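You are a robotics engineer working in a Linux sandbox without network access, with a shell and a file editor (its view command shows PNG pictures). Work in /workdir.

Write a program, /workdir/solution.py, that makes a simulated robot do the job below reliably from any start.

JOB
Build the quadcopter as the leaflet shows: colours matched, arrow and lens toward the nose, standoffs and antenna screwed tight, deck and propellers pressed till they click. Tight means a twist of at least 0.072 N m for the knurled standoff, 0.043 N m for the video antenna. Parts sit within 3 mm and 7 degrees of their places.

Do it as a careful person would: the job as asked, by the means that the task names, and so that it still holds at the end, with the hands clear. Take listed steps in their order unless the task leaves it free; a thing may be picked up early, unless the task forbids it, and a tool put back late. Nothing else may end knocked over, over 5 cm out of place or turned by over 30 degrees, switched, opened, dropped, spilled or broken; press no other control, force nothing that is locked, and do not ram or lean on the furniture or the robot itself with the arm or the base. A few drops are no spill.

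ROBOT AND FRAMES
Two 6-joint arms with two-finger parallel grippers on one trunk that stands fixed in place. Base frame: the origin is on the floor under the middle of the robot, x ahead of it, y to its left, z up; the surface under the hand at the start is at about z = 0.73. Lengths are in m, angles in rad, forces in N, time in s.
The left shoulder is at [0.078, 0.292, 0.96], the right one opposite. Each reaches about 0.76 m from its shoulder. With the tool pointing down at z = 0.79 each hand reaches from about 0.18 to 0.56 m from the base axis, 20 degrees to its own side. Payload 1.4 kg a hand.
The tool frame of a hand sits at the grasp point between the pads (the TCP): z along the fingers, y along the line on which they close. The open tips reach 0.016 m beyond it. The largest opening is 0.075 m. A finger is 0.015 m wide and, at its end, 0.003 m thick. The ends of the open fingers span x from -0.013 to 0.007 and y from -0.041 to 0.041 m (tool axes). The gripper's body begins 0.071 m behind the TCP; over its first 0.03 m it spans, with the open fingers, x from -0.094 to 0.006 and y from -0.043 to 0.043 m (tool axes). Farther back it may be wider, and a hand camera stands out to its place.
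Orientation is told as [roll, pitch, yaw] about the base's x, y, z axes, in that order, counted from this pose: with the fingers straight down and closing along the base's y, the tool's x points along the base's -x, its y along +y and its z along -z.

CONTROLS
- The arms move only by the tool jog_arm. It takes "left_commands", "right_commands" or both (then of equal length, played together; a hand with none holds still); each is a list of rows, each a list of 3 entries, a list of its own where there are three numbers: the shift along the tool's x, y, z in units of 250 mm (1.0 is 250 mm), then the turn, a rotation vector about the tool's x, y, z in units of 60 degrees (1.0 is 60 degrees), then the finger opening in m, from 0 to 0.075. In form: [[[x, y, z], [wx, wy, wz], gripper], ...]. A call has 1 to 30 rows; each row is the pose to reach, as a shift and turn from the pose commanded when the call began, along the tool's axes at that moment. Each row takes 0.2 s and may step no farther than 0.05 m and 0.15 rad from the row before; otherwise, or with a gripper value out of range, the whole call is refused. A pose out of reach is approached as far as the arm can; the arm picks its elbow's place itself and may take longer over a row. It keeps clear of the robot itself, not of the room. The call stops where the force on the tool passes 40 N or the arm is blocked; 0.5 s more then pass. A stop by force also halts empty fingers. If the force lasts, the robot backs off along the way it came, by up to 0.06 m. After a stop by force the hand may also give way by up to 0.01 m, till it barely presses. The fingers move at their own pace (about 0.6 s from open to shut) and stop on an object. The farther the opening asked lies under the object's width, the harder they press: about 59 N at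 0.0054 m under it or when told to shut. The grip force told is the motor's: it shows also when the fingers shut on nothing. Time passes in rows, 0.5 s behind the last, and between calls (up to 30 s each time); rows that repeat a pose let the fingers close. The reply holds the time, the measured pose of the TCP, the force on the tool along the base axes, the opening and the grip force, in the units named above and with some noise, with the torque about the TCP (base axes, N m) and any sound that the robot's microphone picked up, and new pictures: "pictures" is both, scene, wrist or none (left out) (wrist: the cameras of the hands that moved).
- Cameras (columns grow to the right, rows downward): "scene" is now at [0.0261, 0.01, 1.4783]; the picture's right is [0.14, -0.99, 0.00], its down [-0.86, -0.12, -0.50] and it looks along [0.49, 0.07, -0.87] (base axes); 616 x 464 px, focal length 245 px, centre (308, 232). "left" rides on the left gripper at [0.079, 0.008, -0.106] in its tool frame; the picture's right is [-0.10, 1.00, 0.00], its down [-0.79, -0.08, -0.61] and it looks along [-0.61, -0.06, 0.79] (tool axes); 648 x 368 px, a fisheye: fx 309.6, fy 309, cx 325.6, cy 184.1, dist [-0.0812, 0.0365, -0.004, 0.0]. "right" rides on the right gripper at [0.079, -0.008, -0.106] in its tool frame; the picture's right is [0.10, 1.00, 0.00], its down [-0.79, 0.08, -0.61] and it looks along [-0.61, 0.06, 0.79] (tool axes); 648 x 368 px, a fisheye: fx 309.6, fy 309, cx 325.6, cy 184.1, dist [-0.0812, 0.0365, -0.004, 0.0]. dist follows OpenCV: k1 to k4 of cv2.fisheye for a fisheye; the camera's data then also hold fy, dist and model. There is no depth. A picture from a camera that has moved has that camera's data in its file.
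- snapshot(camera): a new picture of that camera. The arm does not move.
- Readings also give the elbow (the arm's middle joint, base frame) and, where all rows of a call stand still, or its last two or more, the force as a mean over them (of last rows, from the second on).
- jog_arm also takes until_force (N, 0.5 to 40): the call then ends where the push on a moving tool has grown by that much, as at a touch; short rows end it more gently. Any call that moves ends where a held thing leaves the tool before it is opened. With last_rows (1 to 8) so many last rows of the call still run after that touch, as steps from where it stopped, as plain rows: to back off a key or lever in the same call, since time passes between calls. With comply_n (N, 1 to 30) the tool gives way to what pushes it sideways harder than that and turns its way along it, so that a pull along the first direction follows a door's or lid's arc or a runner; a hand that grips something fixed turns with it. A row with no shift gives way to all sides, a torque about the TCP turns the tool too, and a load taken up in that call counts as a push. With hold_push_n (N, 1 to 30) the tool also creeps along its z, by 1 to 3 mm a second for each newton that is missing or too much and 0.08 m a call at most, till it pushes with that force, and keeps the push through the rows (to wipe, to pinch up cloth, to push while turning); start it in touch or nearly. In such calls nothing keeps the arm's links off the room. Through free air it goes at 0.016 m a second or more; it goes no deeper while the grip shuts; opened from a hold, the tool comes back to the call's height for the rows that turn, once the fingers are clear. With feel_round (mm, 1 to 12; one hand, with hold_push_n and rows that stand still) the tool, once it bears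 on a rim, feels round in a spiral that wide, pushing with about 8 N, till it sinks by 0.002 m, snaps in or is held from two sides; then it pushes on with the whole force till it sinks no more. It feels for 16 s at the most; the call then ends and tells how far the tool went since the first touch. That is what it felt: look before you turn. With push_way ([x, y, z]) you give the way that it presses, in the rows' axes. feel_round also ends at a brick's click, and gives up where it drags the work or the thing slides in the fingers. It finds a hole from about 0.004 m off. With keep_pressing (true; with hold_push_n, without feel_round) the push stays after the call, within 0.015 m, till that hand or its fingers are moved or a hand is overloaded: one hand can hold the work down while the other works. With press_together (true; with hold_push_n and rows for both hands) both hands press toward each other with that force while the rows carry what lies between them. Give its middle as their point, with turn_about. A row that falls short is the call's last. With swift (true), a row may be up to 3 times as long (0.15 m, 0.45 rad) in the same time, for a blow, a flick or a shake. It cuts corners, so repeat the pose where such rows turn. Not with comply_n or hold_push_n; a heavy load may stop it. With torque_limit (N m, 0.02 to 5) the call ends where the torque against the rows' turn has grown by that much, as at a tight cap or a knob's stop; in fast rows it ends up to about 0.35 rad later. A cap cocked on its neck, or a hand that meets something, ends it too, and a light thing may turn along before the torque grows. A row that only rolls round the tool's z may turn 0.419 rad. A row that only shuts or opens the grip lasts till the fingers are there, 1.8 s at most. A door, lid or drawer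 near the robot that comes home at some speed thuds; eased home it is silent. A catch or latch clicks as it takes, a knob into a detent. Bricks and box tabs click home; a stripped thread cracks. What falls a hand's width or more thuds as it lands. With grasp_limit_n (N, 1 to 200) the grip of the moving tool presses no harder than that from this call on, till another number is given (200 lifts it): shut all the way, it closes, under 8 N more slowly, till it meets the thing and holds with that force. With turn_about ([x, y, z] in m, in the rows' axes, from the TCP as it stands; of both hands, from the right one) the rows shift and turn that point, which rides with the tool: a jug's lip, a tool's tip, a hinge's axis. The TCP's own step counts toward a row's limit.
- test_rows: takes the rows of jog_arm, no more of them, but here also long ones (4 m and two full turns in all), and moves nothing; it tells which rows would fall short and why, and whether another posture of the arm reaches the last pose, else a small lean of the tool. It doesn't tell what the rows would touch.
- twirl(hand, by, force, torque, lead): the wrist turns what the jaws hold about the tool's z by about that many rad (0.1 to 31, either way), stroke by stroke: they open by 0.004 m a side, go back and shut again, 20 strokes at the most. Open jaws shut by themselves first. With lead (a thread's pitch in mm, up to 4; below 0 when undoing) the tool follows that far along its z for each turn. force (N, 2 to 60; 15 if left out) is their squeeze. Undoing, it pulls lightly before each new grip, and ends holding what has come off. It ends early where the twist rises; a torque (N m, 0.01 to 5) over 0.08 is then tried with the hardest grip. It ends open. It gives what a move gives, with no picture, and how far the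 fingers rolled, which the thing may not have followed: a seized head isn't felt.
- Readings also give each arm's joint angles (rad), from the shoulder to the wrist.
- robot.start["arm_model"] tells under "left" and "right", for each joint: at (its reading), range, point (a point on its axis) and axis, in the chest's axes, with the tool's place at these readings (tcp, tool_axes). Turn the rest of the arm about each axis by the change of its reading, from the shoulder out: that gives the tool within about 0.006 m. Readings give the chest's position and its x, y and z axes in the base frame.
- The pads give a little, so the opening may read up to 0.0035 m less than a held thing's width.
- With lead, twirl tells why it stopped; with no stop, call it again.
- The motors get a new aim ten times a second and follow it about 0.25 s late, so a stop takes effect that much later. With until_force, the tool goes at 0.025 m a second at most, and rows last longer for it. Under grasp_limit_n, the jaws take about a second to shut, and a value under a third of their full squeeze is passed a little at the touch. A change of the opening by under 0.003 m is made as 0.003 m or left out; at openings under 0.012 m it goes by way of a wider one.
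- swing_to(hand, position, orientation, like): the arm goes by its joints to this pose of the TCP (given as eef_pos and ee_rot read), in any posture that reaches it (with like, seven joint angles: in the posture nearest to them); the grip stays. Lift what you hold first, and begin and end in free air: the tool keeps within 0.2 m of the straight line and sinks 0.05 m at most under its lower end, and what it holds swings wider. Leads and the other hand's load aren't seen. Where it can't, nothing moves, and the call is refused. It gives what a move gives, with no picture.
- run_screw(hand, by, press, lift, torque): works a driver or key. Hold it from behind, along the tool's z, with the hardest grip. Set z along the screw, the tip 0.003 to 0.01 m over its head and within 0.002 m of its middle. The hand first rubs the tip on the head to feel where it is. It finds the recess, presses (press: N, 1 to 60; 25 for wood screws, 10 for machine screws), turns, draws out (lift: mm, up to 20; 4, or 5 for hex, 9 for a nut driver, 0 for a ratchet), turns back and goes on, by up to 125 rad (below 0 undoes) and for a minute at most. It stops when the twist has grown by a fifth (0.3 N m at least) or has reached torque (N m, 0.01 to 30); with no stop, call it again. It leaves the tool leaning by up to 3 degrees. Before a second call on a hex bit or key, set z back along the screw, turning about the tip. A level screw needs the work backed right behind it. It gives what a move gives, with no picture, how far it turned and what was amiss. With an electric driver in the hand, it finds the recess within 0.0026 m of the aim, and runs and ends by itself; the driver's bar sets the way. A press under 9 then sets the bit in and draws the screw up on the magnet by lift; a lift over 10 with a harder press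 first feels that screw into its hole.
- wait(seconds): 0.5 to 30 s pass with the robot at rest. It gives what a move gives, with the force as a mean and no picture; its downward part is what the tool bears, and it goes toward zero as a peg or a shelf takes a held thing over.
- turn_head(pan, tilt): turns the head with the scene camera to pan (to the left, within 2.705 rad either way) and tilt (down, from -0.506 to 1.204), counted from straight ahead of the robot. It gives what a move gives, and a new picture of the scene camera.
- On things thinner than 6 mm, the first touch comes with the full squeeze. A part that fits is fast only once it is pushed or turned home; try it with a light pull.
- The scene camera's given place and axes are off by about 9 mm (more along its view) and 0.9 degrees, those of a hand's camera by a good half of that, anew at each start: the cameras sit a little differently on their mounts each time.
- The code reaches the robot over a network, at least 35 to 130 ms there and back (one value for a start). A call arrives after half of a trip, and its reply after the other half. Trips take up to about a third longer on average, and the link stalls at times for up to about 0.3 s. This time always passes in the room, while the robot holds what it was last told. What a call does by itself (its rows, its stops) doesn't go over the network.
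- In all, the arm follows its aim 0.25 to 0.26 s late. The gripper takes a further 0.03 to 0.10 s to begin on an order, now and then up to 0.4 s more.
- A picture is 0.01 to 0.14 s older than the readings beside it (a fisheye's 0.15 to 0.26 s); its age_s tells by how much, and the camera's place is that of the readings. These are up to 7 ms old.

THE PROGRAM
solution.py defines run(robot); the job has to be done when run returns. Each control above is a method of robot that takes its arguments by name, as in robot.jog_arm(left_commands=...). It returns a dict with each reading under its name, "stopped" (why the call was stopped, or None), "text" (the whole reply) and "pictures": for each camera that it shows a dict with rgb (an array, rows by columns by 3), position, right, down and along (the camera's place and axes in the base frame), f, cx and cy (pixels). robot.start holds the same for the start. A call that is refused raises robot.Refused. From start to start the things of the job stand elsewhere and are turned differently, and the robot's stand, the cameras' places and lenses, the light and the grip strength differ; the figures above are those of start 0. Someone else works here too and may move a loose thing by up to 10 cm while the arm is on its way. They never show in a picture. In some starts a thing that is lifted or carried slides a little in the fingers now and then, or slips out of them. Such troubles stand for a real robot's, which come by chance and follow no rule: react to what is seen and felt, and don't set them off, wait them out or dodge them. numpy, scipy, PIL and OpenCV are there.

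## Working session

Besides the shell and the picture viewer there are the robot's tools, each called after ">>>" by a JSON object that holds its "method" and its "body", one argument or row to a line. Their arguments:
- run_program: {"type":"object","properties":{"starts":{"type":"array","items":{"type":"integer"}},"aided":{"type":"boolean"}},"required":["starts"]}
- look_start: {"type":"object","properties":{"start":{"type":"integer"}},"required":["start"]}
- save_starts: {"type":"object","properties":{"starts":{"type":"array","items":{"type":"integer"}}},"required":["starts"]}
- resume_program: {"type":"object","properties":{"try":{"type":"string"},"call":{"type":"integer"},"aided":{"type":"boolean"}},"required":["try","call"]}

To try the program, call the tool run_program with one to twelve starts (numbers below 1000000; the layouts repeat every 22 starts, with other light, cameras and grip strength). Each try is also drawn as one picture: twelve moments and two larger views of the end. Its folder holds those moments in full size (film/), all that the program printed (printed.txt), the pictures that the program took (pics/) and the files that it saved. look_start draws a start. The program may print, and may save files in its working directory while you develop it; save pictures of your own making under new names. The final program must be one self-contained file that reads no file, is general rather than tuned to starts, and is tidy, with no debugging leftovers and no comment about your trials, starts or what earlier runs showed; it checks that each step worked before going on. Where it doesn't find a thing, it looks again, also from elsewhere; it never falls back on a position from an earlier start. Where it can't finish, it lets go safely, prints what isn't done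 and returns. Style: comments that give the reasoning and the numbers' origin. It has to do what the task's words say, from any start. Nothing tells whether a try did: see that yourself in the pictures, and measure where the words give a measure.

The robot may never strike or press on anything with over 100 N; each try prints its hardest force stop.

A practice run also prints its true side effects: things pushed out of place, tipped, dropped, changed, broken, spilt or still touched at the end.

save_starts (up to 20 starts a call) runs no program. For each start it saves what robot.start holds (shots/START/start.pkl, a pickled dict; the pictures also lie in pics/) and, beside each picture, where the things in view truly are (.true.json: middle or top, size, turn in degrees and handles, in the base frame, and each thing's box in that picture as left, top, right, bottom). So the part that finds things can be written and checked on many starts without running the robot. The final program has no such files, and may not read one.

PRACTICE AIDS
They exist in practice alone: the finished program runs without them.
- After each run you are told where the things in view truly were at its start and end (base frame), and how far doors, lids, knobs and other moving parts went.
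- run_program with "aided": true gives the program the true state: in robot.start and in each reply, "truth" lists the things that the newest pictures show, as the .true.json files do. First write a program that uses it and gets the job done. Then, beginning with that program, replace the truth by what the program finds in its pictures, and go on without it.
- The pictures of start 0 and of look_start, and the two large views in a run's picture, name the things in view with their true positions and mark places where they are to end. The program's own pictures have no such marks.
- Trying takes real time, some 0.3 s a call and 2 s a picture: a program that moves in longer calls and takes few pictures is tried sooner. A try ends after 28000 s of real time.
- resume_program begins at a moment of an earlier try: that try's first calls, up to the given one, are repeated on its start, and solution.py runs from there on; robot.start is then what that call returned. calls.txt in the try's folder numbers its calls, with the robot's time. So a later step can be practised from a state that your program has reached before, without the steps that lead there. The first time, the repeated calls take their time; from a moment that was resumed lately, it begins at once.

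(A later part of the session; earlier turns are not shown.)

```bash
cd /workdir && cat src/f_see.py
```

```text
# ---------------------------------------------------------------------------
# Pictures, and fitting a shape's edges to them.
# ---------------------------------------------------------------------------

TONES = np.array(list(PAINTS.values()))
ALIKE = (distances(TONES[:, 3:5], TONES[:, 3:5]) < 0.25) & (distances(TONES[:, :1], TONES[:, :1]) < 0.6)
# A fit's quality. True fits come to 0.6 to 0.9, false ones mostly stay under 0.4, those on a look-alike under 0.65.
SURE, GOOD, FAIR = 0.68, 0.5, 0.42
SHARPEN_HUE = np.array([1, 2, 2], np.float32)  # hue tells things apart better than brightness: shadows lack it


class Lens:
    """A fisheye after OpenCV's model."""

    def __init__(self, data):
        self.f, self.centre, self.k = np.array([data["f"], data["fy"]]), np.array([data["cx"], data["cy"]]), data["dist"]
        self.rows, self.columns = data["rgb"].shape[:2]
        self.grid = np.stack(np.meshgrid(np.arange(2, self.columns, 4), np.arange(2, self.rows, 4)), axis=-1) - 0.5
        flat = (self.grid - self.centre) / self.f
        angles = np.linspace(0, 1.5, 200)
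        off = np.interp(np.linalg.norm(flat, axis=2), self.bent(angles), angles)[..., None]
        self.rays = np.concatenate([unit(flat) * np.sin(off), np.cos(off)], axis=2)

    def bent(self, t):
        return t * (1 + t * t * (self.k[0] + t * t * (self.k[1] + t * t * self.k[2])))

    def project(self, P):
        r = np.hypot(P[..., 0], P[..., 1]) + 1e-12
        scale = self.bent(np.minimum(np.arctan2(r, P[..., 2]), 1.5)) / r
        return np.stack([P[..., k] * scale * float(self.f[k]) + float(self.centre[k]) for k in (0, 1)], axis=-1)

    def shows(self, uv):
        """Some lenses draw a dark circle just beyond 305 px."""
        u, v = uv[..., 0] - float(self.centre[0]), uv[..., 1] - float(self.centre[1])
        return (np.abs(uv[..., 1] - self.rows / 2) < self.rows / 2 - 3) & (u * u + v * v < 305 ** 2)


def sample(image, uv, how=cv2.INTER_LINEAR):
    uv = uv.astype(np.float32)
    return cv2.remap(image, uv[..., 0], uv[..., 1], how, borderMode=cv2.BORDER_REPLICATE)


def opponent(rgb):
    return cv2.transform(rgb, np.array([[1 / 3, 1 / 3, 1 / 3], [1, -1, 0], [0, 1, -1]], np.float32))


class Picture:
    """A hand camera's picture, with its colours relative to the table's around each pixel."""

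    def __init__(self, hand, data):
        self.hand, self.q, self.gap = hand, hand.q, hand.gap
        self.rgb, self.lens = data["rgb"], Lens(data)
        self.small = cv2.resize(self.rgb.astype(np.float32), self.lens.grid.shape[1::-1], interpolation=cv2.INTER_AREA) + 1
        self.masks, self.beside = {}, []
        self.recall()

    def recall(self):
        """Sets the belief's hand where it was for this picture."""
        self.hand.stand(self.q, self.gap)
        self.camera = self.hand.camera.pose
        self.eye, self.back = self.camera[:3, 3], inv(self.camera)

    def project(self, points):
        return self.lens.project(apply(self.back, points))

    def covered(self, pieces):
        """Where these pieces are in the picture."""
        mask = np.zeros(self.rgb.shape[:2], np.uint8)
        for shape, T in pieces:
            for hull in shape.hulls:
                P = apply(self.back @ T, hull)
                P = P[P[:, 2] > 0.3 * np.linalg.norm(P, axis=1)]
                if len(P) > 2:
                    cv2.fillConvexPoly(mask, cv2.convexHull(np.rint(self.lens.project(P)).astype(np.int32)), 1)
        return mask

    def free(self):
        """Where the hands hide nothing."""
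        if "free" not in self.masks:
            self.masks["free"] = 1 - cv2.dilate(self.covered(self.hand.pieces() + self.beside), np.ones((7, 7), np.uint8))
        return self.masks["free"]

    def bare(self, near, far, wide):
        """Which cells of the small picture look past the hand at that part of the table."""
        rays = self.lens.rays @ self.camera[:3, :3].T
        at = self.eye + rays * ((self.eye[2] - TABLE) / np.maximum(-rays[..., 2:], 1e-3))
        hand = cv2.dilate(self.covered(self.hand.pieces())[2::4, 2::4], np.ones((3, 3), np.uint8))
        return (hand == 0) & self.lens.shows(self.lens.grid) & (at[..., 0] > near) & (at[..., 0] < far) & (np.abs(at[..., 1]) < wide)

    def develop(self):
        """Evens out colour cast, exposure and soft shadows by the pixels of the table's hue."""
        small = opponent(self.small / self.hand.white)
        level = np.log(small[..., 0])
        weight = self.bare(0.15, 0.95, 0.6) * np.exp(-(np.hypot(small[..., 1], small[..., 2]) / small[..., 0] / 0.045) ** 2) + 1e-6
        order = np.argsort(level, axis=None)
        field = level.flat[order[np.searchsorted(np.cumsum(weight.flat[order]), weight.sum() / 2)]]
        for reach, tolerance in ((14, 0.45), (5, 0.25)):
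            w = weight * np.exp(-((level - field) / tolerance) ** 2 / 2)
            field = field + cv2.GaussianBlur(w * (level - field), (0, 0), reach) / (cv2.GaussianBlur(w, (0, 0), reach) + 0.02)
        field = cv2.resize(np.exp(field).astype(np.float32), self.rgb.shape[1::-1])
        colour = opponent(self.rgb / self.hand.white / field[..., None])
        self.colour = np.dstack([cv2.GaussianBlur(colour[..., 0], (0, 0), 0.6), cv2.GaussianBlur(colour[..., 1:], (0, 0), 0.9)])
        self.level = np.log(self.colour[..., 0] + 0.05)
        self.hue = self.colour[..., 1:] / (self.colour[..., :1] + 0.25)
        self.bare_odds = self.density(0)
        return self

    def density(self, paint):
        top, side, sd, a, b, along, across = TONES[paint].astype(np.float32)
        turn = np.arctan2(b, a)
        off = cv2.transform(self.hue, np.c_[rot_z(-turn)[:2, :2], [-np.hypot(a, b), 0]] / [[along], [across]])
        light = (self.level - np.clip(self.level, min(top, side), max(top, side))) / sd
        return (1 + (light ** 2 + off[..., 0] ** 2 + off[..., 1] ** 2) / 8) ** -5.5 / ((sd + abs(top - side) / 2.5) * along * across)

    def likeness(self, paint):
        """How surely each pixel has that paint rather than the table's or some other, from 0 to 1."""
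        if paint not in self.masks:
            odds = self.density(paint)
            self.masks[paint] = odds / (odds + (2 * self.bare_odds if paint else 0) + 6)
        return self.masks[paint]


def tone(paint, normal):
    """The colour expected of a face at an edge, and its spread. Things shade the table beside them, and the hand shades them."""
    top, side, sd, a, b, along, across = TONES[paint].T
    level = np.exp(np.where(paint == 0, -0.15, side + (top - side) * np.clip(normal[:, 2], 0, 1)))
    sd = np.where(paint == 0, 0.3, np.hypot(sd, 0.2))
    return np.c_[level - 0.05, a * (level + 0.2), b * (level + 0.2)], np.c_[sd * level, along * (level + 0.2), along * (level + 0.2)]


def clearness(step):
    """How well a step in colour of that size stands out from the grain."""
    return step ** 2 / (step ** 2 + 0.09 ** 2)


class Outline:
    """The edges of some pieces that a picture should show, as points about 3 px apart."""

    def __init__(self, picture, pieces, others, apart=3.0):
        f = picture.lens.f[0]
        points, normals = [], []
        for shape, T in pieces:
            P = apply(T, shape.points)
            distance = np.linalg.norm(P - picture.eye, axis=1)
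            ray = (P - picture.eye) / distance[:, None]
            facing = np.einsum("nkj,nj->nk", shape.sides, ray @ T[:3, :3]) < 0
            across = np.cross(ray, shape.tangents @ T[:3, :3].T)
            length = np.linalg.norm(across, axis=1)
            keep = ((facing[:, 0] != facing[:, 1]) | (shape.sharp & facing[:, 0])) & (length > 0.25)
            keep &= shape.rank < shape.spacing * length * f / distance / apart
            points.append(P[keep])
            normals.append(across[keep] / length[keep, None])
        P, across = np.vstack(points), np.vstack(normals)
        keep = picture.lens.shows(picture.project(P))
        P, across = P[keep], across[keep]
        distance = np.linalg.norm(P - picture.eye, axis=1)
        ray = (P - picture.eye) / distance[:, None]
        # Rays to either side tell which paints meet at each point, and whether it is hidden.
        self.steps = np.array([0, -0.9, 0.9, -2.5, 2.5])
        rays = unit(ray + across * self.steps[:, None, None] / f).reshape(-1, 3)
        own = cast(pieces, picture.eye, rays)
        rest = cast(others, picture.eye, rays)
        mine = own[0] < rest[0]
        depth, paint = (np.where(mine, a, b).reshape(5, -1) for a, b in zip(own[:2], rest[:2]))
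        normal = np.where(mine[:, None], own[2], rest[2]).reshape(5, -1, 3)
        differ = (paint[1] != paint[2]) | (((normal[1] * normal[2]).sum(axis=1) < 0.7) & (paint[1] != PAINT_NO["finger"]))
        keep = (depth[0] > distance - 0.0004) & differ & mine.reshape(5, -1)[1:3].any(axis=0)
        self.points, self.paint, self.mine = P[keep], paint[:, keep], mine.reshape(5, -1)[:, keep]
        self.gain = across[keep] * f / distance[keep, None]
        self.uv = picture.project(self.points)
        self.way = picture.project(self.points + across[keep] * distance[keep, None] / f) - self.uv
        (a, da), (b, db) = tone(paint[1, keep], normal[1, keep]), tone(paint[2, keep], normal[2, keep])
        self.contrast, self.doubt = b - a, np.hypot(da, db) + 0.02

    def __len__(self):
        return len(self.points)

    def slopes(self, centre):
        """Pixels across each edge for a small motion told at centre."""
        return np.c_[self.gain, np.cross(self.points - centre, self.gain)]

    def scan(self, picture, reach):
        """Looks along each point's normal for steps in colour of the kind expected there."""
        offsets = np.arange(-reach - 1, reach + 1.01, 0.5)
        colour = sample(picture.colour, self.uv[:, None] + self.way[:, None] * offsets[:, None], cv2.INTER_CUBIC)
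        step = colour[:, 4:] - colour[:, :-4]
        size = np.linalg.norm(step * SHARPEN_HUE, axis=2)
        seen, due = step / self.doubt[:, None], (self.contrast / self.doubt)[:, None]
        share = np.clip((seen * due).sum(axis=2) / ((due * due).sum(axis=2) + 1e-6), 0.3, 1.1)
        odd = ((seen - share[..., None] * due) ** 2).sum(axis=2) / share ** 2
        low, mid, high = size[:, :-2], size[:, 1:-1], size[:, 2:]
        self.offsets = offsets[3:-3] + np.clip(0.25 * (low - high) / np.minimum(low - 2 * mid + high, -1e-6), -0.25, 0.25)
        self.worth = ((mid >= low) & (mid > high)) * clearness(mid) * (0.05 + 0.95 / (1 + (odd[:, 1:-1] / 6) ** 2))
        self.brighter = np.sign(step[:, 1:-1, 0])

    def nearest(self, expected, sigma):
        """The best step near the expected offsets: where it is, its weight, and on which side it is brighter."""
        worth = self.worth * np.exp(-0.5 * ((self.offsets - expected[:, None]) / sigma) ** 2)
        best = np.arange(len(self)), worth.argmax(axis=1)
        return self.offsets[best], worth[best], self.brighter[best]

    def agreement(self, picture, shifts):
        """How well the paints beside the edges agree with the picture, for each shift in pixels."""
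        score, total = np.zeros(len(shifts)), 1e-9
        for own in (True, False):
            for paint in np.unique(self.paint[3:][self.mine[3:] == own]):
                k, i = np.nonzero((self.paint[3:] == paint) & (self.mine[3:] == own))
                uv = (self.uv[i] + self.way[i] * self.steps[3 + k, None])[::len(i) // 80 + 1]
                weight = np.sqrt(len(i)) * (1 if own else 0.6)
                score += weight * sample(picture.likeness(paint), uv + shifts[:, None]).mean(axis=1)
                total += weight
        return score / total


class Fit:
    """The pose of a rigid set of pieces in one picture, sought from T within the covariance S."""

    def __init__(self, picture, pieces, others, T, S):
        self.quality = self.support = self.paints = 0.0
        self.count, self.pose, self.shifted = 0, T, False
        local = [(shape, inv(T) @ where) for shape, where in pieces]

        def outline(apart=3.0):
            return Outline(picture, [(shape, self.pose @ where) for shape, where in local], others, apart)

        edges = outline()
        if len(edges) < 10:
            return
        J = edges.slopes(T[:3, 3])
        doubt = np.sqrt(np.percentile(((J @ S) * J).sum(axis=1), 80))
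        if doubt > 1.5:
            self.pose = self.slid(picture, edges, S)
        prior = np.linalg.inv(S + spread(0.2, 0.2, 0.2, 0.2))
        rounds = [(4, 3, 2.2), (2.2, 1.6, 1.2)] if doubt > 1.5 else [(2.2, 1.6, 1.2)]
        for sigmas in rounds + [(1.2, 0.9, 0.8, 0.8)]:
            edges = outline()
            if len(edges) < 10:
                return
            edges.scan(picture, int(2 * sigmas[0] + 2))
            J, before, x = edges.slopes(self.pose[:3, 3]), step_between(T, self.pose), np.zeros(6)
            for sigma in sigmas:
                offset, weight, brighter = edges.nearest(J @ x, sigma)
                # Blur in a picture with gamma moves all edges a little toward their dark or bright side.
                K = np.c_[J, brighter]
                A, b = (K.T * weight) @ K / (0.7 * sigma) ** 2, (K.T * weight) @ offset / (0.7 * sigma) ** 2
                A[6, 6] += 1 / 0.2 ** 2
                self.bias = b[6] / A[6, 6]
                A, b = A[:6, :6] - np.outer(A[:6, 6], A[:6, 6]) / A[6, 6], b[:6] - A[:6, 6] * b[6] / A[6, 6]
                x = np.linalg.solve(A + prior, b - prior @ before)
            self.pose = moved(self.pose, x)
        self.information, self.pull = A, b + A @ before
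        self.count, self.edges = len(edges), edges
        due = clearness(0.7 * np.linalg.norm(edges.contrast * SHARPEN_HUE, axis=1))
        self.support = float(np.minimum(edges.nearest(J @ x, 1.0)[1], due) @ due / (due @ due))
        self.paints = float(edges.agreement(picture, np.zeros((1, 2)))[0])
        self.quality = np.sqrt(self.support * self.paints)

    def slid(self, picture, edges, S):
        """The pose after the likeliest shift across the line of sight."""
        middle = edges.points.mean(axis=0)
        flow = (picture.project(middle + np.eye(3) * 1e-4) - picture.project(middle)).T @ lever(middle - self.pose[:3, 3])[:3] / 1e-4
        C = flow @ S @ flow.T
        reach = min(3 * np.sqrt(C.diagonal().max()), 60)
        shifts = np.stack(np.meshgrid(*[np.linspace(-reach, reach, 2 * int(reach / 2.5) + 3)] * 2), axis=-1).reshape(-1, 2)
        cost = ((shifts @ np.linalg.inv(C)) * shifts).sum(axis=1)
        shifts, cost = shifts[cost < 11], cost[cost < 11]
        best = shifts[np.argmax(edges.agreement(picture, shifts) - 0.006 * cost)]
        return moved(self.pose, S @ flow.T @ np.linalg.solve(C, best))
```

```bash
cd /workdir && cat src/l_drive.py src/e_belief.py
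```

```text
# ---------------------------------------------------------------------------
# Moving and looking.
# ---------------------------------------------------------------------------

# The survey's views for either hand: the camera's x and its y to the hand's own side (m), the hand's
# turn to that side and its lean forward (degrees). They keep the hands within 0.39 m of the middle,
# as a wall may stand at the table's edge.
SURVEY = [(0.28, 0.14, 0, 3), (0.15, 0.14, 0, 0), (0.15, 0.32, 0, 0), (0.28, 0.32, 0, 3), (0.44, 0.33, -80, 0),
          (0.38, 0.24, 0, 12), (0.44, 0.17, 80, 0), (0.29, 0.18, 70, 0)]
SURVEY_HEIGHT = 1.06


def straight(A, B, pace):
    """Poses from just after A to B."""
    step = step_between(A, B)
    n = int(max(norm(step[:3]) / pace, norm(step[3:]) / (4 * pace))) + 1
    return np.array([moved(A, step * (k + 1) / n) for k in range(n)])


class Trouble(Exception):
    """A step didn't go as planned; the caller looks again and tries anew."""


class Driver:
    def __init__(self, robot):
        self.robot = robot
        self.world = World([Arm(name, robot.start) for name in ("left", "right")])
        self.hands = self.world.hands
        self.restless = False

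    def note(self, reply):
        for hand in self.hands:
            hand.arm.read(reply)
        self.present()
        return reply

    def present(self):
        """Sets the belief's hands where they are now, after work on older pictures."""
        for hand in self.hands:
            hand.stand(hand.arm.q, hand.arm.gap)

    def play(self, aims, hold=0, **options):
        """Sends each hand through its aims. The reply tells whether that was cut short."""
        aims = {hand.arm: hand.arm.fill(some) for hand, some in aims.items()}
        n = max(map(len, aims.values())) + hold
        for k in range(0, n, 30):
            part = {arm: (rows + rows[-1:] * n)[k:min(k + 30, n)] for arm, rows in aims.items()}
            commands = {arm.name + "_commands": arm.rows(rows, arm.opening) for arm, rows in part.items()}
            reply = self.note(self.robot.jog_arm(**commands, **options))
            refused = "out of reach" in reply["text"] or "robot's body" in (reply["stopped"] or "")
            reply["short"] = bool(reply["stopped"]) or refused
            for arm, rows in part.items():
                arm.aim = arm.q.copy() if reply["short"] else rows[-1]
                arm.astray |= reply["short"]
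                arm.wary += 0.003 * refused
            if reply["short"]:
                break
        return reply

    def move(self, paths, hold=1, free=True, **options):
        """Takes each hand along its path of joint angles; free: through free air."""
        trails = {hand: np.array([hand.arm.q, *path]) for hand, path in paths.items()}
        reply = self.play({hand: hand.arm.aims_along(path) for hand, path in paths.items()}, hold, **options)
        if reply["short"] and free:
            raise Trouble(reply["stopped"] or "a pose was out of reach")
        self.restless = max(norm(trail[-1] - trail[-5:][0]) for trail in trails.values()) > 0.15
        for hand, trail in trails.items():
            if free and (hand.arm.astray or not self.restless):
                self.settle()
                hand.arm.learn(trail[-1] - trail[-3:][0])
        return reply

    def settle(self):
        """The arms creep on for up to a second after a long move."""
        for _ in range(4):
            if self.restless:
                before = [hand.arm.q for hand in self.hands]
                self.note(self.robot.wait(seconds=0.5))
                self.restless = max(np.abs(hand.arm.q - q).max() for hand, q in zip(self.hands, before)) > 0.003

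    def glide(self, hand, T, pace=0.015, **options):
        """Straight to T, at so many metres a row."""
        path = hand.joints_for(straight(hand.pose, T, pace))
        if np.isinf(strain(hand, path[-1:], hand.gap, -0.1)[0]):
            raise Trouble("a pose is out of reach")
        return self.move({hand: path}, **options)

    def close_in(self, hand, T):
        """Straight to T through free air. Where the arm ends well off, its aim is corrected and it goes on."""
        for pace in (0.015, 0.004):
            self.glide(hand, T, pace)
            if norm(hand.pose[:3, 3] - T[:3, 3]) < 0.0022:
                return
            hand.arm.astray = True

    def descend(self, hand, T, within=0.0015):
        """The last few mm down to T, where something may be in the way. Friction may hold the arm short of it; it is then
        aimed lower by as much, which is about 0.6 N for each mm. Tells how far above T it ends."""
        lower = 0.0
        for _ in range(3):
            self.glide(hand, raised(T, -lower), 0.004, free=False)
            short = hand.pose[2, 3] - T[2, 3]
            lower += min(short, 0.004)
            if short < within:
                break
        return short

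    def bend(self, hand, q, force):
        """How far past its place each joint is aimed for a push straight down: by its share of the push over its
        stiffness. So the soft wrist doesn't tip the thing or push it sideways."""
        point = PAD_MIDDLE if hand.held is None else apply(hand.held.local, hand.held.shape.middle)
        return hand.arm.jacobian(q, apply(hand.pose_at(q), point))[:3].T @ (-force * UP) / STIFFNESS

    def lean_on(self, hand, force, q=None):
        """Pushes straight down where the joints read q, or where they are."""
        q = hand.q if q is None else q
        bend = self.bend(hand, q, force)
        return self.play({hand: np.linspace(hand.arm.aim, q + bend + hand.arm.trail(q) * np.tanh(bend / 0.01), 5)[1:]}, 1)

    def push_along(self, hand, poses, force, **options):
        """Through the poses, pushing straight down all the way."""
        path = hand.joints_for(poses)
        return self.play({hand: [aim + self.bend(hand, q, force) for aim, q in zip(hand.arm.aims_along(path), path)]}, **options)

    def ease(self, hand):
        """Takes the push off, so that the hand stays where it is when the fingers open."""
        self.play({hand: np.linspace(hand.arm.aim, hand.q, 3)[1:]})

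    def rise(self, hand, by):
        """Straight up as far as the joints allow. A stop on the way, as when a finger brushes past, doesn't end it;
        the hand then also moves away from the robot's body."""
        goal = raised(hand.pose, by)
        for _ in range(3):
            path = hand.joints_for(straight(hand.pose, goal, 0.012))
            low, high = joint_bounds(path)
            if not self.move({hand: np.clip(path, low - 0.06, high + 0.06)}, 0, False)["short"]:
                return
            goal = shifted(goal, (0.01 * (hand.arm.clearance(hand.q, hand.gap) < 0.01), 0, 0))

    def route(self, hand, goal):
        """Joint angles up, across and down to the goal: as low and direct as the things in the way allow."""
        held, other = hand.held, self.world.other(hand)
        ground, others = self.world.ground(held), other.arm.balls(other.q)
        gap = max(hand.gap, hand.arm.opening)
        points = SKIN[:, :3] + np.outer(SKIN[:, 3], (0, gap / 2, 0))
        if held:
            points = np.vstack([points, apply(held.local, held.shape.points[held.shape.rank < 200 / len(held.shape.rank)])])
        haven, low, routes = hand.arm.base + (0.31, 0.1 * hand.arm.side, 0), min(hand.pose[2, 3], goal[2, 3]), []
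        for rise in (0, 0.03, 0.06, 0.1, 0.15):
            for pull in (0, 0.07, 0.18):
                legs = []
                for T in (hand.pose, goal):
                    up = raised(T, max(low + rise - T[2, 3], 0))
                    inward = (haven - up[:3, 3]) * (1, 1, 0)
                    pulled = shifted(up, unit(inward) * min(pull, norm(inward)))
                    legs.append(hand.joints_for(np.concatenate([T[None], straight(T, up, 0.03), straight(up, pulled, 0.04)])))
                a, b = legs[0][-1], legs[1][-1]
                across = hand.pose_at(np.linspace(a, b, int(max(np.abs(b - a).max() / 0.13, norm(b[:3] - a[:3]) / 0.11)) + 2))
                across = hand.joints_for(raised(across, np.maximum(low + rise - across[:, 2, 3], 0)))
                path = np.vstack([legs[0][1:], across, legs[1][::-1]])
                poses, balls = hand.pose_at(path), hand.arm.balls(path)
                skin = points @ poses[:, :3, :3].transpose(0, 2, 1) + poses[:, None, :3, 3] - 0.012 * UP
                trouble = (np.minimum(CRAMPED[ground.passes(skin, np.ones(len(points)))], 30) + 30 * ground.bars(balls)
                           + np.minimum(strain(hand, path, gap, -0.02) / 2, 60) + 60 * (between_arms(balls, others) < 0))
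                routes.append((trouble.sum() + 0.1 * len(path) + 10 * rise, path))
        return min(routes, key=lambda route: route[0])[1]

    def travel(self, hand, goal):
        self.move({hand: self.route(hand, goal)})

    def park(self, hand):
        if norm(hand.q - hand.arm.parked) > 0.1:
            self.travel(hand, hand.pose_at(hand.arm.parked))

    def set_fingers(self, hand, opening, squeeze=FULL):
        hand.arm.opening = min(opening, WIDEST)
        options = {} if squeeze == hand.arm.limit else {"grasp_limit_n": squeeze}
        hand.arm.limit = squeeze
        return self.play({hand: [hand.arm.aim]}, **options)

    def shoot(self, hand):
        self.settle()
        picture = Picture(hand, self.robot.snapshot(camera=hand.name)["pictures"][hand.name])
        picture.beside = self.world.other(hand).pieces()
        return picture

    def look(self, hand):
        self.present()
        picture = self.shoot(hand).develop()
        self.world.observe_fingers(picture)
        return picture

    def survey(self, shift=0.0):
        """Pictures of the whole table from both hands; shift: so much farther ahead and lower than usual."""
        pictures = []
        for x, y, turn, lean in SURVEY:
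            paths = {}
            for hand in self.hands:
                side = -hand.arm.side
                R = rot_z(side * turn * DEG) @ rot_y(-lean * DEG) @ DOWN
                paths[hand] = [hand.arm.inverse(pose(R, (x + shift, side * y, SURVEY_HEIGHT - abs(shift)) - R @ hand.camera.local[:3, 3]))]
            self.move(paths)
            pictures += [self.shoot(hand) for hand in self.hands]
        return pictures


# ---------------------------------------------------------------------------
# One Kalman filter holds the errors of everything that is not known exactly:
# the joints' zeros, the cameras' mounts, and the pose of each thing relative to
# what carries it. So every picture improves the hands' calibration as well.
# ---------------------------------------------------------------------------

TABLE = 0.73


def spread(xy, z, tilt, yaw):
    """A pose's covariance from standard deviations in mm and degrees."""
    return np.diag(np.array([xy * MM, xy * MM, z * MM, tilt * DEG, tilt * DEG, yaw * DEG]) ** 2)


def lever(by):
    """Takes a small motion to the same motion told at a point that lies so far off."""
    A = np.eye(6)
    A[:3, 3:] = np.cross(np.eye(3), by).T
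    return A


def twice(R):
    return np.kron(np.eye(2), R)


class Belief:
    def __init__(self):
        self.P = np.zeros((0, 0))
        self.bodies = []

    def enter(self, body, covariance):
        n, m = len(self.P), len(covariance)
        self.P = np.pad(self.P, (0, m))
        self.P[n:, n:] = covariance
        self.bodies.append(body)
        return slice(n, n + m)

    def update(self, H, information, pull):
        """Takes in a measurement of H x, given as its information matrix and vector."""
        PH = self.P @ H.T
        gain = PH @ np.linalg.inv(np.eye(len(H)) + information @ H @ PH)
        P = self.P - gain @ information @ PH.T
        self.P = (P + P.T) / 2
        step = gain @ pull
        for body in self.bodies:
            body.correct(step[body.index])

    def save(self):
        return self.P.copy(), [dict(vars(body)) for body in self.bodies]

    def restore(self, saved):
        self.P = saved[0].copy()
        for body, state in zip(self.bodies, saved[1]):
            vars(body).update(state)

    def transform(self, index, rows):
        """The errors at index become rows times all the errors."""
        self.P[index] = rows @ self.P
        self.P[:, index] = self.P @ rows.T


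class Body:
    """Something rigid that stands in the room (parent None) or is carried by another body."""

    def __init__(self, belief, parent, local, covariance):
        self.belief, self.parent, self.local = belief, parent, local
        self.index = belief.enter(self, covariance)

    @property
    def pose(self):
        return self.local if self.parent is None else self.parent.pose @ self.local

    def correct(self, step):
        self.local = moved(self.local, step)

    def axes(self):
        return np.eye(6) if self.parent is None else twice(self.parent.pose[:3, :3])

    def motion(self, point):
        """How the errors move this body, at that point and in base axes."""
        H = np.zeros((6, len(self.belief.P))) if self.parent is None else self.parent.motion(point)
        H[:, self.index] += lever(point - self.pose[:3, 3]) @ self.axes()
        return H

    def attach(self, parent):
        T = self.pose
        H = self.motion(T[:3, 3]) - (0 if parent is None else parent.motion(T[:3, 3]))
        self.parent, self.local = parent, T if parent is None else inv(parent.pose) @ T
        self.belief.transform(self.index, self.axes().T @ H)

    def loosen(self, covariance):
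        """It may have moved by that much, in base axes."""
        self.belief.P[self.index, self.index] += self.axes().T @ covariance @ self.axes()

    def put(self, parent, T, covariance):
        """Forgets what was known of the pose."""
        self.parent, self.local = parent, T if parent is None else inv(parent.pose) @ T
        self.belief.P[self.index] = 0
        self.belief.P[:, self.index] = 0
        self.loosen(covariance)


class Thing(Body):
    def __init__(self, belief, kind):
        super().__init__(belief, None, np.eye(4), np.zeros((6, 6)))
        self.kind, self.shape = kind, SHAPES[kind]
        self.found = self.built = self.fast = False  # fast: also pressed or screwed home, where that is asked
        self.quality = self.stud = self.turned = 0.0
        self.hints, self.place = [], None

    @property
    def middle(self):
        return apply(self.pose, self.shape.middle)

    def pieces(self):
        return [(self.shape, self.pose)]


# The hand cameras' nominal mounts, as the task gives them.
def mount_of(side):
    R = rot_z(-side * 5.6 * DEG) @ rot_y(-37.75 * DEG) @ rot_z(np.pi / 2)
    return pose(R, (0.0795, -side * 0.0078, -0.106))


class Hand:
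    """Where a hand truly is. Its arm's readings leave out the joints' zeros, how they bend under
    the arm's weight, the shoulder's true place, and a little sway that changes with the posture.
    The sizes of these come from comparing pictures of known things with the readings."""

    BENDING = np.array([0.0009, 0.003, 0.017, 0.010])  # rad for each N m, joints 2 to 5
    DOUBT = np.diag(np.r_[np.array([0.4, 0.4, 0.4, 2, 1.5, 2]) * DEG, 0.0003, 0.001, 0.008, 0.008] ** 2)
    SWAY = spread(0.6, 0.6, 0.2, 0.2)

    def __init__(self, belief, arm):
        self.belief, self.arm, self.name = belief, arm, arm.name
        self.shoulder = Body(belief, None, pose(rot_y(-0.016), arm.base), spread(5, 4, 0.15, 0))
        self.errors = np.r_[np.zeros(6), self.BENDING, np.zeros(6)]
        self.index = belief.enter(self, block_diag(self.DOUBT, self.SWAY))
        self.q, self.gap = arm.q, arm.gap
        self.correct(0)
        self.camera = Body(belief, self, mount_of(arm.side), spread(4, 4, 0.4, 0.4))
        self.white = self.held = None

    def correct(self, step):
        self.errors = self.errors + step
        self.pose = self.pose_at(self.q)

    def slack(self, q):
        """How the errors change the joint angles."""
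        return np.c_[np.eye(6), np.diag(self.arm.loads(q))[:, 1:5]]

    def offsets(self, q):
        return self.errors[:6] + self.arm.loads(q) * np.r_[0, self.errors[6:10], 0]

    def pose_at(self, q):
        T = self.arm.forward(q + self.offsets(q))
        return moved(self.shoulder.local @ shifted(T, -self.arm.base), self.errors[10:])

    def joints_for(self, T):
        """The readings at which the tool is truly at T."""
        q = self.arm.inverse(shifted(inv(self.shoulder.local) @ moved(T, -self.errors[10:]), self.arm.base))
        return q - self.offsets(q - self.offsets(q))

    def motion(self, point):
        H, slack = self.shoulder.motion(point), self.slack(self.q)
        H[:, self.index] = np.c_[self.arm.jacobian(self.q + slack @ self.errors[:10], point) @ slack,
                                 lever(point - self.pose[:3, 3])]
        return H

    def stand(self, q, gap):
        travel = norm(q - self.q)
        self.q, self.gap = q, gap
        keep = np.exp(-travel / 3 - (travel / 0.6) ** 2)
        sway = slice(self.index.stop - 6, self.index.stop)
        self.belief.P[sway] *= keep
        self.belief.P[:, sway] *= keep
        self.belief.P[sway, sway] += (1 - keep ** 2) * self.SWAY
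        self.correct(np.r_[np.zeros(10), (keep - 1) * self.errors[10:]])

    def pieces(self):
        fingers = [(shape, self.pose @ pose(None, (0, side * self.gap / 2, 0))) for shape, side in zip(FINGERS, (1, -1))]
        return fingers + [(PALM, self.pose)]
```

```bash
cd /workdir && cat src/k_plan.py src/i_grips.py
```

```text
# ---------------------------------------------------------------------------
# Plans: which hand and grip, where to set a thing down in between, where to build.
# ---------------------------------------------------------------------------

HOVER = 0.045  # a hand looks from this far above where it is to go
RELEASE = 0.0016  # between a finger and the thing that it lets go


def leaning(poses):
    """The cost of a hand's lean, and of one finger standing lower than the other."""
    lean, roll = np.arccos(np.clip(-poses[..., 2, 2], -1, 1)), np.arcsin(np.minimum(np.abs(poses[..., 2, 1]), 1))
    cost = (np.maximum(lean - 10 * DEG, 0) / (30 * DEG)) ** 2 + (roll / (16 * DEG)) ** 2
    return np.where((lean < 64 * DEG) & (roll < 40 * DEG), cost, np.inf)


def posture(world, ground, hand, tools, gaps):
    """The cost of the arm's posture at each tool pose and above it, with the other arm parked."""
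    q, other, gaps = hand.joints_for(tools), world.other(hand).arm, np.broadcast_to(gaps, len(tools))
    cost = strain(hand, q, gaps)
    i = np.flatnonzero(np.isfinite(cost))
    balls = hand.arm.balls(q[i])
    cost[i] = np.maximum(cost[i], strain(hand, hand.joints_for(raised(tools[i], HOVER)), gaps[i]))
    cost[i[ground.bars(balls) | (between_arms(balls, other.balls(other.parked)) < 0.01)]] = np.inf
    return cost


def best_few(costs, count):
    i = np.argsort(costs)[:count]
    return i[np.isfinite(costs[i])]


def footprint():
    """Points all over the frame with its arms on, and where the fingers will hold these."""
    arms = [(r, w) for r in range(45, 141, 12) for w in (-8, 8)] + [(MOTOR, 15), (MOTOR, -15), (58, 18), (58, -18)]
    body = [(x, y) for x in (-18, 0, 18) for y in range(-88, 80, 11)] + [(x, y) for x in (-36, 36) for y in (-24, -8, 8, 24)]
    flat = np.vstack([body] + [np.array(arms) @ rot_z(a)[:2, :2].T for a in DIAGONALS])
    return np.c_[flat, np.zeros(len(flat))] * MM


FOOTPRINT = footprint()


def rooms(world, sites, things):
    """How far the quadcopter, built at each site, stays from each of the things."""
    cells = None
    for thing in things:
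        ground = Ground(thing.pieces(), (0.1, -0.5), (0.7, 0.5))
        if cells is None:
            cells = ground.cells(FOOTPRINT @ sites[:, :3, :3].transpose(0, 2, 1) + sites[:, None, :3, 3])
        yield ground.room()[cells].min(axis=1) if ground.top.any() else np.ones(len(sites))


def choose_sites(world):
    """Poses for the frame and their costs: clear of what is fixed, with few things to be put aside, with the
    screws where a hand can turn them upright (0.47 m from its shoulder) and the motors in reach and over the table.
    The things to be screwed lie on the right and the propellers on the left."""
    x, y, yaw = (v.ravel() for v in np.meshgrid(np.arange(0.29, 0.495, 0.01), np.arange(-0.3, 0.305, 0.01), np.arange(36) * 10 * DEG))
    sites = np.concatenate([world.frame.pose[None], pose(rot_z(yaw), np.c_[x, y, TABLE + 0 * x])])
    cost = np.r_[0, np.full(len(x), 1.0)]
    screws, motors = CORNERS + [(0, -79)], [(MOTOR * np.cos(a), MOTOR * np.sin(a)) for a in DIAGONALS]
    for points, far, scale in ((screws, 0.42, 0.025), (motors, 0.5, 0.05)):
        at = (sites[:, :2, :2] @ np.transpose(points) * MM).transpose(0, 2, 1) + sites[:, None, :2, 3]
        reach = distances(at, np.array([hand.arm.base[:2] for hand in world.hands]))
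        awkward = (np.maximum(reach - far, 0) / scale) ** 2 + (np.maximum(0.3 - reach, 0) / 0.04) ** 2
        cost += (awkward + ((1, 0) if points is screws else (0, 1))).min(axis=2).max(axis=1)
    cost += (np.maximum(world.table[0] - SHAPES["table"].high[0] + 0.03 - at[..., 0].min(axis=1), 0) / 0.005) ** 2
    cost += (np.maximum(SHELF[0] + 0.125 - at[..., 0].min(axis=1), 0) / 0.012) ** 2
    keep = np.r_[0, np.flatnonzero(cost < 16)]
    sites, cost, things = sites[keep], cost[keep], world.known(world.frame)
    for thing, room in zip(things, rooms(world, sites, things)):
        if thing.kind in FIXED + ("antenna",):
            cost += np.where(room < 0.006, np.inf, 3 * np.maximum(1 - room / (0.08 if thing is world.leaflet else 0.03), 0) ** 2)
        else:
            cost += np.clip((0.03 - room) / 0.018, 0, 1) ** 2 * 1.5
    chosen = [0]
    for i in best_few(cost, 3000):
        if len(chosen) < 12 and all(abs(wrap(yaw_of(sites[i]) - yaw_of(sites[k]))) > 15 * DEG for k in chosen[1:]):
            chosen.append(i)
    return sites[chosen], cost[chosen]


class Plan:
    def __init__(self, cost=np.inf, hand=None, grip=None, width=None, goal=None, number=None):
        """goal: where this grip takes the thing; number: which of the targets that is, or None for a stop on the way."""
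        self.cost, self.hand, self.grip, self.width, self.goal, self.number = cost, hand, grip, width, goal, number


class Planner:
    """Weighs all the grips on one thing."""

    def __init__(self, world, thing, shunned=()):
        """shunned: (hand, tool pose) that have failed."""
        self.world, self.thing, self.shunned = world, thing, shunned
        self.grips, self.widths, self.costs = grips(thing.kind)
        self.ground = world.ground(thing)

    @cached_property
    def starts(self):
        """Each hand's costs of the grips on the thing where it lies."""
        own = self.costs + self.alone(self.thing.pose)
        return {hand: self.reach(hand, self.thing.pose[None], own, SPARE)[0] for hand in self.world.hands}

    def alone(self, T):
        """The costs that the thing's own shape and its tilt give the grips."""
        tools, middle = T @ self.grips, apply(T, self.thing.shape.middle)[:2]
        cost = leaning(tools)
        i = np.flatnonzero(np.isfinite(cost))
        cost[i] += 0.3 * Ground([(self.thing.shape, T)], middle - 0.15, middle + 0.15).cramp(tools[i], self.widths[i] + 2 * SPARE)
        return cost

    def posture(self, hand, tools, gaps):
        cost = np.concatenate([posture(self.world, self.ground, hand, tools[k:k + 4000], gaps[k:k + 4000]) for k in range(0, len(tools) + 1, 4000)])
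        for failed, T in self.shunned:
            if failed is hand:
                near = (np.linalg.norm(tools[:, :3, 3] - T[:3, 3], axis=1) < 0.04) * (tools[:, :3, :3] * T[:3, :3]).sum(axis=(1, 2))
                cost += 2 * np.exp((near - 3) / 0.15)
        return cost

    def reach(self, hand, poses, costs, spare, within=np.inf):
        """The costs, with those of taking each grip on the thing at each of the poses. The best postures have their
        room checked first, and no more once they can't come within so much of the best."""
        i = np.flatnonzero(np.isfinite(costs))
        tools, gaps = (poses[:, None] @ self.grips[i]).reshape(-1, 4, 4), np.tile(self.widths[i], len(poses)) + 2 * spare
        rough = np.tile(costs[i], len(poses)) + self.posture(hand, tools, gaps)
        order, full = best_few(rough, 15000), np.full(len(rough), np.inf)
        for k in range(0, len(order), 500):
            j = order[k:k + 500]
            if full.min() + within < rough[j[0]]:
                break
            full[j] = rough[j] + self.ground.cramp(tools[j], gaps[j])
        result = np.full((len(poses), len(costs)), np.inf)
        result[:, i] = full.reshape(len(poses), len(i))
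        return result

    def sampled(self, poses, costs, spare):
        """Each hand's costs at the poses, for a sample of the better grips only."""
        few = {hand: np.where(np.isin(np.arange(len(some)), best_few(some, 800)[::8]), some, np.inf) for hand, some in costs.items()}
        return {hand: self.reach(hand, poses, some, spare) for hand, some in few.items()}

    def best(self, costs, goals, numbers):
        """The cheapest plan, from each hand's costs by goal and grip."""
        hand = min(costs, key=lambda hand: costs[hand].min())
        k, g = np.unravel_index(costs[hand].argmin(), costs[hand].shape)
        return Plan(costs[hand][k, g], hand, self.grips[g], self.widths[g], goals[k], numbers[k])

    def spots(self):
        """Free places on the table, away from where the quadcopter is built."""
        ground, room = self.ground, self.thing.shape.radius
        free = ground.room()[::10, ::10]
        at = np.dstack(np.meshgrid(*[ground.low[k] + np.arange(free.shape[k]) * 0.01 for k in (0, 1)], indexing="ij"))
        free = np.minimum(free, (SHAPES["table"].high[:2] - np.abs(at - self.world.table[:2])).min(axis=2) - 0.01)
        if self.world.site is not None:
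            site = apply(self.world.site, FOOTPRINT)[:, :2]
            free = np.minimum(free, distances(at, site).min(axis=2) - 0.01)
        reach = np.array([np.abs(np.linalg.norm(at - hand.arm.base[:2], axis=2) - 0.37) for hand in self.world.hands])
        cost = np.where(free > room + 0.008, np.maximum(room + 0.05 - free, 0) / 0.02 + (reach.min(axis=0) / 0.1) ** 2
                        + (np.maximum(SHELF[0] + 0.19 - at[..., 0], 0) / 0.05) ** 2 + reach.max(axis=0) / 0.15 + np.linalg.norm(at - self.thing.middle[:2], axis=2), np.inf)
        spots = []
        while len(spots) < 7 and np.isfinite(cost.min()):
            spots.append(at.reshape(-1, 2)[cost.argmin()])
            cost[np.linalg.norm(at - spots[-1], axis=2) < 0.07] = np.inf
        return spots

    def by_way_of(self, R, ends):
        """The best plan to set the thing down so turned. ends: each hand's costs of the grips at the targets."""
        rest = resting(self.thing.shape, R)
        stops = np.array([pose(rot_z(k * np.pi / 6), (*spot, TABLE)) @ rest for spot in self.spots() for k in range(12)])
        if not len(stops):
            return Plan()
        own = self.alone(stops[0])
        # Where no grip leads on to a target, a stop that is more upright and nearer is still a step ahead.
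        onward = np.full(len(stops), 25 + 10 * np.arccos(np.clip(R[2, 2], -1, 1))) if ends else np.zeros(len(stops))
        for costs in self.sampled(stops, {hand: costs + own for hand, costs in ends.items()}, SPARE).values():
            onward = np.minimum(onward, costs.min(axis=1))
        there = self.sampled(stops, {hand: costs + own for hand, costs in self.starts.items()}, RELEASE)
        return self.best({hand: costs + onward[:, None] + 3 for hand, costs in there.items()}, stops, [None] * len(stops))

    def rests(self):
        """The ways in which the thing can lie, each as near to its present turn as its symmetry allows."""
        return [max(R @ spins(self.thing.kind), key=lambda R: R[2] @ self.thing.pose[2, :3]) for R in rests(self.thing.kind)]

    def aside(self):
        """A plan to put the thing out of the way as it lies."""
        return self.by_way_of(max(self.rests(), key=lambda R: R[2] @ self.thing.pose[2, :3]), {})

    def from_hand(self, hand):
        """A plan to set down what the hand already holds, in any way that it can lie."""
        self.grips, self.widths, self.costs = inv(self.thing.local)[None], np.array([hand.width]), np.zeros(1)
        self.starts = {hand: self.costs}
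        plan = min((self.by_way_of(R, {}) for R in self.rests()), key=lambda plan: plan.cost)
        return plan if np.isfinite(plan.cost) else self.by_way_of(self.thing.pose[:3, :3], {})

    def onto(self, targets, extra=0):
        """A plan to take the thing to one of the targets, or a step toward it."""
        own = self.alone(targets[0])
        if self.thing.kind in SCREWED:
            own[:-24] = np.inf
        extra, numbers = np.reshape(extra, (-1, 1)), range(len(targets))
        plan = self.best({hand: self.reach(hand, targets, start + own, RELEASE, 0) + extra for hand, start in self.starts.items()}, targets, numbers)
        if plan.cost > 12:
            ends = {hand: (self.reach(hand, targets, self.costs + own, RELEASE, 1) + extra).min(axis=0) for hand in self.starts}
            for k, R in enumerate(self.rests()):
                if k == 1:  # from here on, a grip that sets the thing upright somewhere is good enough
                    righting = self.costs + self.alone(raised(resting(self.thing.shape, rests(self.thing.kind)[0]), TABLE)) + 8
                    ends = {hand: np.minimum(costs, righting) for hand, costs in ends.items()}
                if R[2, 2] > min(self.thing.pose[2, 2], 0.9) - 0.3 and plan.cost > 12 + 12 * (k > 0):
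                    plan = min(plan, self.by_way_of(R, ends), key=lambda plan: plan.cost)
        return plan

    def at_rest(self):
        """A plan to grip the thing and leave it where it is."""
        return self.best({hand: costs[None] for hand, costs in self.starts.items()}, [self.thing.pose], [0])

    def ways_out(self):
        """Straight ways on which the thing can slide, and the costs of gripping it at their ends."""
        thing, table = self.thing, self.world.table[:2]
        ways = np.vstack([rot_z(np.arange(16) * np.pi / 8)[:, :, 0] * length for length in (0.025, 0.05, 0.08, 0.12)])
        outline = apply(thing.pose, thing.shape.points[thing.shape.rank < 150 / len(thing.shape.rank)])
        swept = outline + ways[:, None, None] * np.linspace(0.1, 1.1, 21)[:, None, None]
        blocked = (self.ground.top[self.ground.cells(swept)] * 1e-4 + TABLE > swept[..., 2] + 0.0015).mean(axis=(1, 2)) > 0.002
        ends = thing.middle[:2] + ways[:, :2]
        inside = (SHAPES["table"].high[:2] - np.abs(ends - table)).min(axis=1)
        # Where there is no grip yet, nearer to the hands' best reach and farther from the edge is still a step ahead.
        reach = np.abs(distances(ends, np.array([hand.arm.base[:2] for hand in self.world.hands])) - 0.37).min(axis=1)
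        cost = 12 + reach / 0.01 + np.maximum(0.1 - inside, 0) / 0.005
        own = self.costs + self.alone(thing.pose)
        for costs in self.sampled(shifted(thing.pose, ways), dict.fromkeys(self.world.hands, own), SPARE).values():
            cost = np.minimum(cost, costs.min(axis=1) + reach / 0.05)
        return ways, np.where(blocked | (inside < 0.02), np.inf, cost)

    def slide(self):
        """A plan to slide the thing with the fingertips pressed on its top. They reach farther than any grip does,
        as the hand can lie over on its side, and they need little room."""
        shape, T = self.thing.shape, self.thing.pose
        weight, gap = apply(T, centre_of_mass(shape)), 2 * SPARE
        own = Ground([(shape, T)], weight[:2] - 0.2, weight[:2] + 0.2)
        cells = np.argwhere(cv2.erode(own.top, disc(2.5)) > np.maximum(cv2.dilate(own.top, disc(2.5)), 30) - 30)
        cells = cells[np.argsort(np.arange(len(cells)) * 0.618034 % 1)[:40]]
        spots = np.c_[own.low + cells * MM, TABLE + own.top[tuple(cells.T)] * 1e-4]
        turns = np.array([rot_z(a * np.pi / 8) @ rot_y(-lean * DEG) @ rot_z(b * np.pi / 4) @ DOWN
                          for lean in (10, 25, 37, 46, 52, 56) for a in range(16) for b in range(8)])
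        skin = (SKIN[:, :3] + np.outer(SKIN[:, 3], (0, gap / 2, 0))) @ turns.transpose(0, 2, 1)
        lowest = skin[..., 2:] < skin[:, SKIN[:, 4] < 0.012, 2:].min(axis=1, keepdims=True) + 0.001
        tips = (skin * lowest).sum(axis=1) / lowest.sum(axis=1)
        tools = pose(turns, spots[:, None] - tips).reshape(-1, 4, 4)
        awkward = np.add.outer(np.linalg.norm((spots - weight)[:, :2], axis=1) / 0.012, 4 * (1 + turns[:, 2, 2])).ravel()
        ways, onward = self.ways_out()
        # The table's friction leans the push by about 30 degrees; the thing tips if that line ends outside it.
        feet = spots[:, None] + unit(ways) * 0.6 * (spots[:, None, 2:] - TABLE)
        onward = onward + np.maximum(0.005 - cv2.distanceTransform((own.top > 0).astype(np.uint8), cv2.DIST_L2, 3)[own.cells(feet)] * MM, 0) / 0.001
        plan = Plan()
        for hand in self.world.hands:
            cost = awkward + self.posture(hand, tools, np.full(len(tools), gap))
            i = best_few(cost, 3000)
            i = i[own.passes(skin[i % len(turns)][:, SKIN[:, 4] > 0.012] + tools[i, None, :3, 3], 0 * SKIN[SKIN[:, 4] > 0.012, 4]) > 0]
            cost = cost[i] + self.ground.cramp(tools[i], gap)
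            for k, first in list(zip(i[best_few(cost, 150)], np.sort(cost)))[::3]:
                ends = shifted(tools[k], ways)
                total = (first + onward[k // len(turns)] + posture(self.world, self.ground, hand, ends, gap) / 2
                         + np.maximum(self.ground.cramp(ends, gap), self.ground.cramp(shifted(tools[k], ways / 2), gap)))
                if total.min() < plan.cost:
                    plan = Plan(total.min(), hand, inv(T) @ tools[k], 0.0, shifted(T, ways[total.argmin()]))
        return plan


# ---------------------------------------------------------------------------
# The ways to hold each thing, and the ways it can lie.
# ---------------------------------------------------------------------------

def across_y(width, x0, x1, z0, z1):
    """Two faces for the pads: the pose of a rectangle midway between them, its size, and their distance (mm)."""
    return [(pose(None, np.array([(x0 + x1) / 2, 0, (z0 + z1) / 2]) * MM), (x1 - x0, z1 - z0), width)]


def spun(pinches, turn, x=0):
    return [(pose(rot_z(turn), (x * MM, 0, 0)) @ T, size, width) for T, size, width in pinches]


def across_x(*numbers):
    return spun(across_y(*numbers), np.pi / 2)


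def all_round(width, z0, z1, x=0):
    return [pinch for k in range(8) for pinch in spun(across_y(width, -1.5, 1.5, z0, z1), k * np.pi / 8, x)]


def square(width, z0, z1):
    return across_y(width, -width / 2, width / 2, z0, z1) + across_x(width, -width / 2, width / 2, z0, z1)


PINCHES = {
    "frame": across_x(64, -34, 34, BED - 3, BED) + across_x(29, 47, 73, BED, BED + 9) + across_x(33, -65, -43, BED, BED + 8),
    "clamp plate": square(58, 0, 3) + [pinch for a in DIAGONALS for pinch in spun(across_y(28.6, 11.5, 14.5, 3, 25.5), a - np.pi / 4)]
    + [pinch for a in DIAGONALS[:2] for pinch in spun(across_y(39.4, -1.5, 1.5, 3, 25.5), a)],
    "standoff": all_round(12, 0, 30) + [(pose(rot_x(np.pi / 2), (0, 0, 18 * MM)), (7, 7), 36)],
    "power board": square(36, 0, 8.8),
    "flight controller": square(36, 0, 11.5),
    "receiver": across_y(16, -13, 13, 0, 19) + across_x(26, -8, 8, 0, 19),
    "nose camera": across_x(22, -11, 11, 0, 22.4),
    "antenna": all_round(15, 55.8, 70.8),
    "deck": across_x(37.6, -34, 34, 3, 12.6) + across_y(68, -18, 18, 3, 12.6),
    "battery": across_x(30, -28, 28, 1.6, 25.7) + across_y(60, -13, 13, 1.6, 25.7),
}
for _colour in ("red", "blue"):
    PINCHES[_colour + " arm"] = across_y(15.9, 42, 71, BED, BED + 5.2) + all_round(27.4, 24, 37, MOTOR)
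    PINCHES[_colour + " propeller"] = all_round(13.1, 0, 12)
PAD_MIDDLE = np.array([-0.0015, 0, 0.010])  # of the circle that fits into the end of a pad
SPARE = 0.0035  # between an open finger and the thing
# What is screwed is held from straight above, with the fingertips at this height (mm): on a standoff, over the plate's pins.
SCREWED = {"standoff": 24.3, "antenna": 58}


def centre_of_mass(shape):
    return np.average(shape.middles, axis=0, weights=[ConvexHull(points).volume for points, _ in shape.solids])


@lru_cache(None)
def grips(kind):
    """The tool's poses in the thing's axes, the widths, and the costs. A grip is the better the more
    of the pads it uses, against turning too, and the nearer it is to the middle of the weight."""
    x, z = (v.ravel() for v in np.meshgrid(np.arange(-25, 6, 1.0), np.arange(-8.5, 16, 1.0)))
    pad = np.c_[x, 0 * x, z][x > -7.4 - 0.736 * (16 - z)] * MM - PAD_MIDDLE
    leans = np.array([rot_y(k * 7.5 * DEG) @ DOWN @ flip for k in range(48) for flip in (np.eye(3), rot_z(np.pi))])
    weight, found, known = centre_of_mass(SHAPES[kind]), [], {}
    for T, size, width in PINCHES[kind]:
        if size not in known:
            half = np.array(size) / 2
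            u = np.linspace(-1, 1, 2 * int(min(half[0] / 4, 3)) + 3) * (half[0] - 2) if half[0] > 4 else (-4.6, -3.3, 0, 3.3, 4.6)
            v = np.linspace(-half[1] + min(6.3, half[1] * 4), half[1] + 4.8, 5 + int(half[1] / 2))
            spots = np.array([(a, 0, b) for a in u for b in v]) * MM
            on = (pad @ leans.transpose(0, 2, 1))[:, None] + spots[:, None]
            inside = (np.abs(on[..., ::2]) < half * MM).all(axis=-1)
            area = inside.sum(axis=-1)
            # On a narrow face the pad needn't reach beyond the middle.
            i, j = np.nonzero((area >= 12) & ((half[0] > 4) | (np.outer(leans[:, 0, 2], spots[:, 0]) < -0.3 * np.abs(spots[:, 0]) + 1e-9)))
            on, inside, area = on[i, j], inside[i, j, :, None], area[i, j]
            middle = (on * inside).sum(axis=1) / area[:, None]
            lever_arm = np.sqrt((((on - middle[:, None]) * inside) ** 2).sum(axis=(1, 2)) / area)
            known[size] = pose(leans[i], spots[j] - leans[i] @ PAD_MIDDLE), middle, 25 / area + 0.003 / lever_arm
        poses, middle, cost = known[size]
        off = np.linalg.norm(apply(T, middle) - weight, axis=1)
        found.append((T @ poses, np.full(len(cost), width * MM), cost + off / 0.04 + (size[0] < 8 and width > 20) * 3))
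    if kind in SCREWED:
        poses = pose(rot_z(np.arange(24) * 15 * DEG) @ DOWN, (0, 0, (SCREWED[kind] + 16) * MM))
        found.append((poses, np.full(24, PINCHES[kind][0][2] * MM), np.full(24, 2.0)))
    return [np.concatenate(column) for column in zip(*found)]


@lru_cache(None)
def rests(kind):
    """The turns in which the thing lies stably, the most upright first: on those faces of its hull that its weight is over."""
    shape = SHAPES[kind]
    hull, weight = ConvexHull(shape.corners), centre_of_mass(shape)
    normals, offsets = hull.equations[:, :3], hull.equations[:, 3]
    feet = weight - normals * (normals @ weight + offsets)[:, None]
    stable = (feet @ normals.T + offsets).max(axis=1) < 1e-6
    areas = np.linalg.norm(np.cross(*np.diff(shape.corners[hull.simplices], axis=1).transpose(1, 0, 2)), axis=1)
    areas = (normals @ normals.T > 0.9995) @ areas
    downs = []
    for i in np.argsort(-areas):
        if stable[i] and areas[i] > areas.max() / 8 and all((spins(kind) @ normals[i] @ down).max() < np.cos(20 * DEG) for down in downs):
            downs.append(normals[i])
    return [swing(down, -UP) if down[2] < 0.999 else rot_x(np.pi) for down in sorted(downs, key=lambda down: down[2])]
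```

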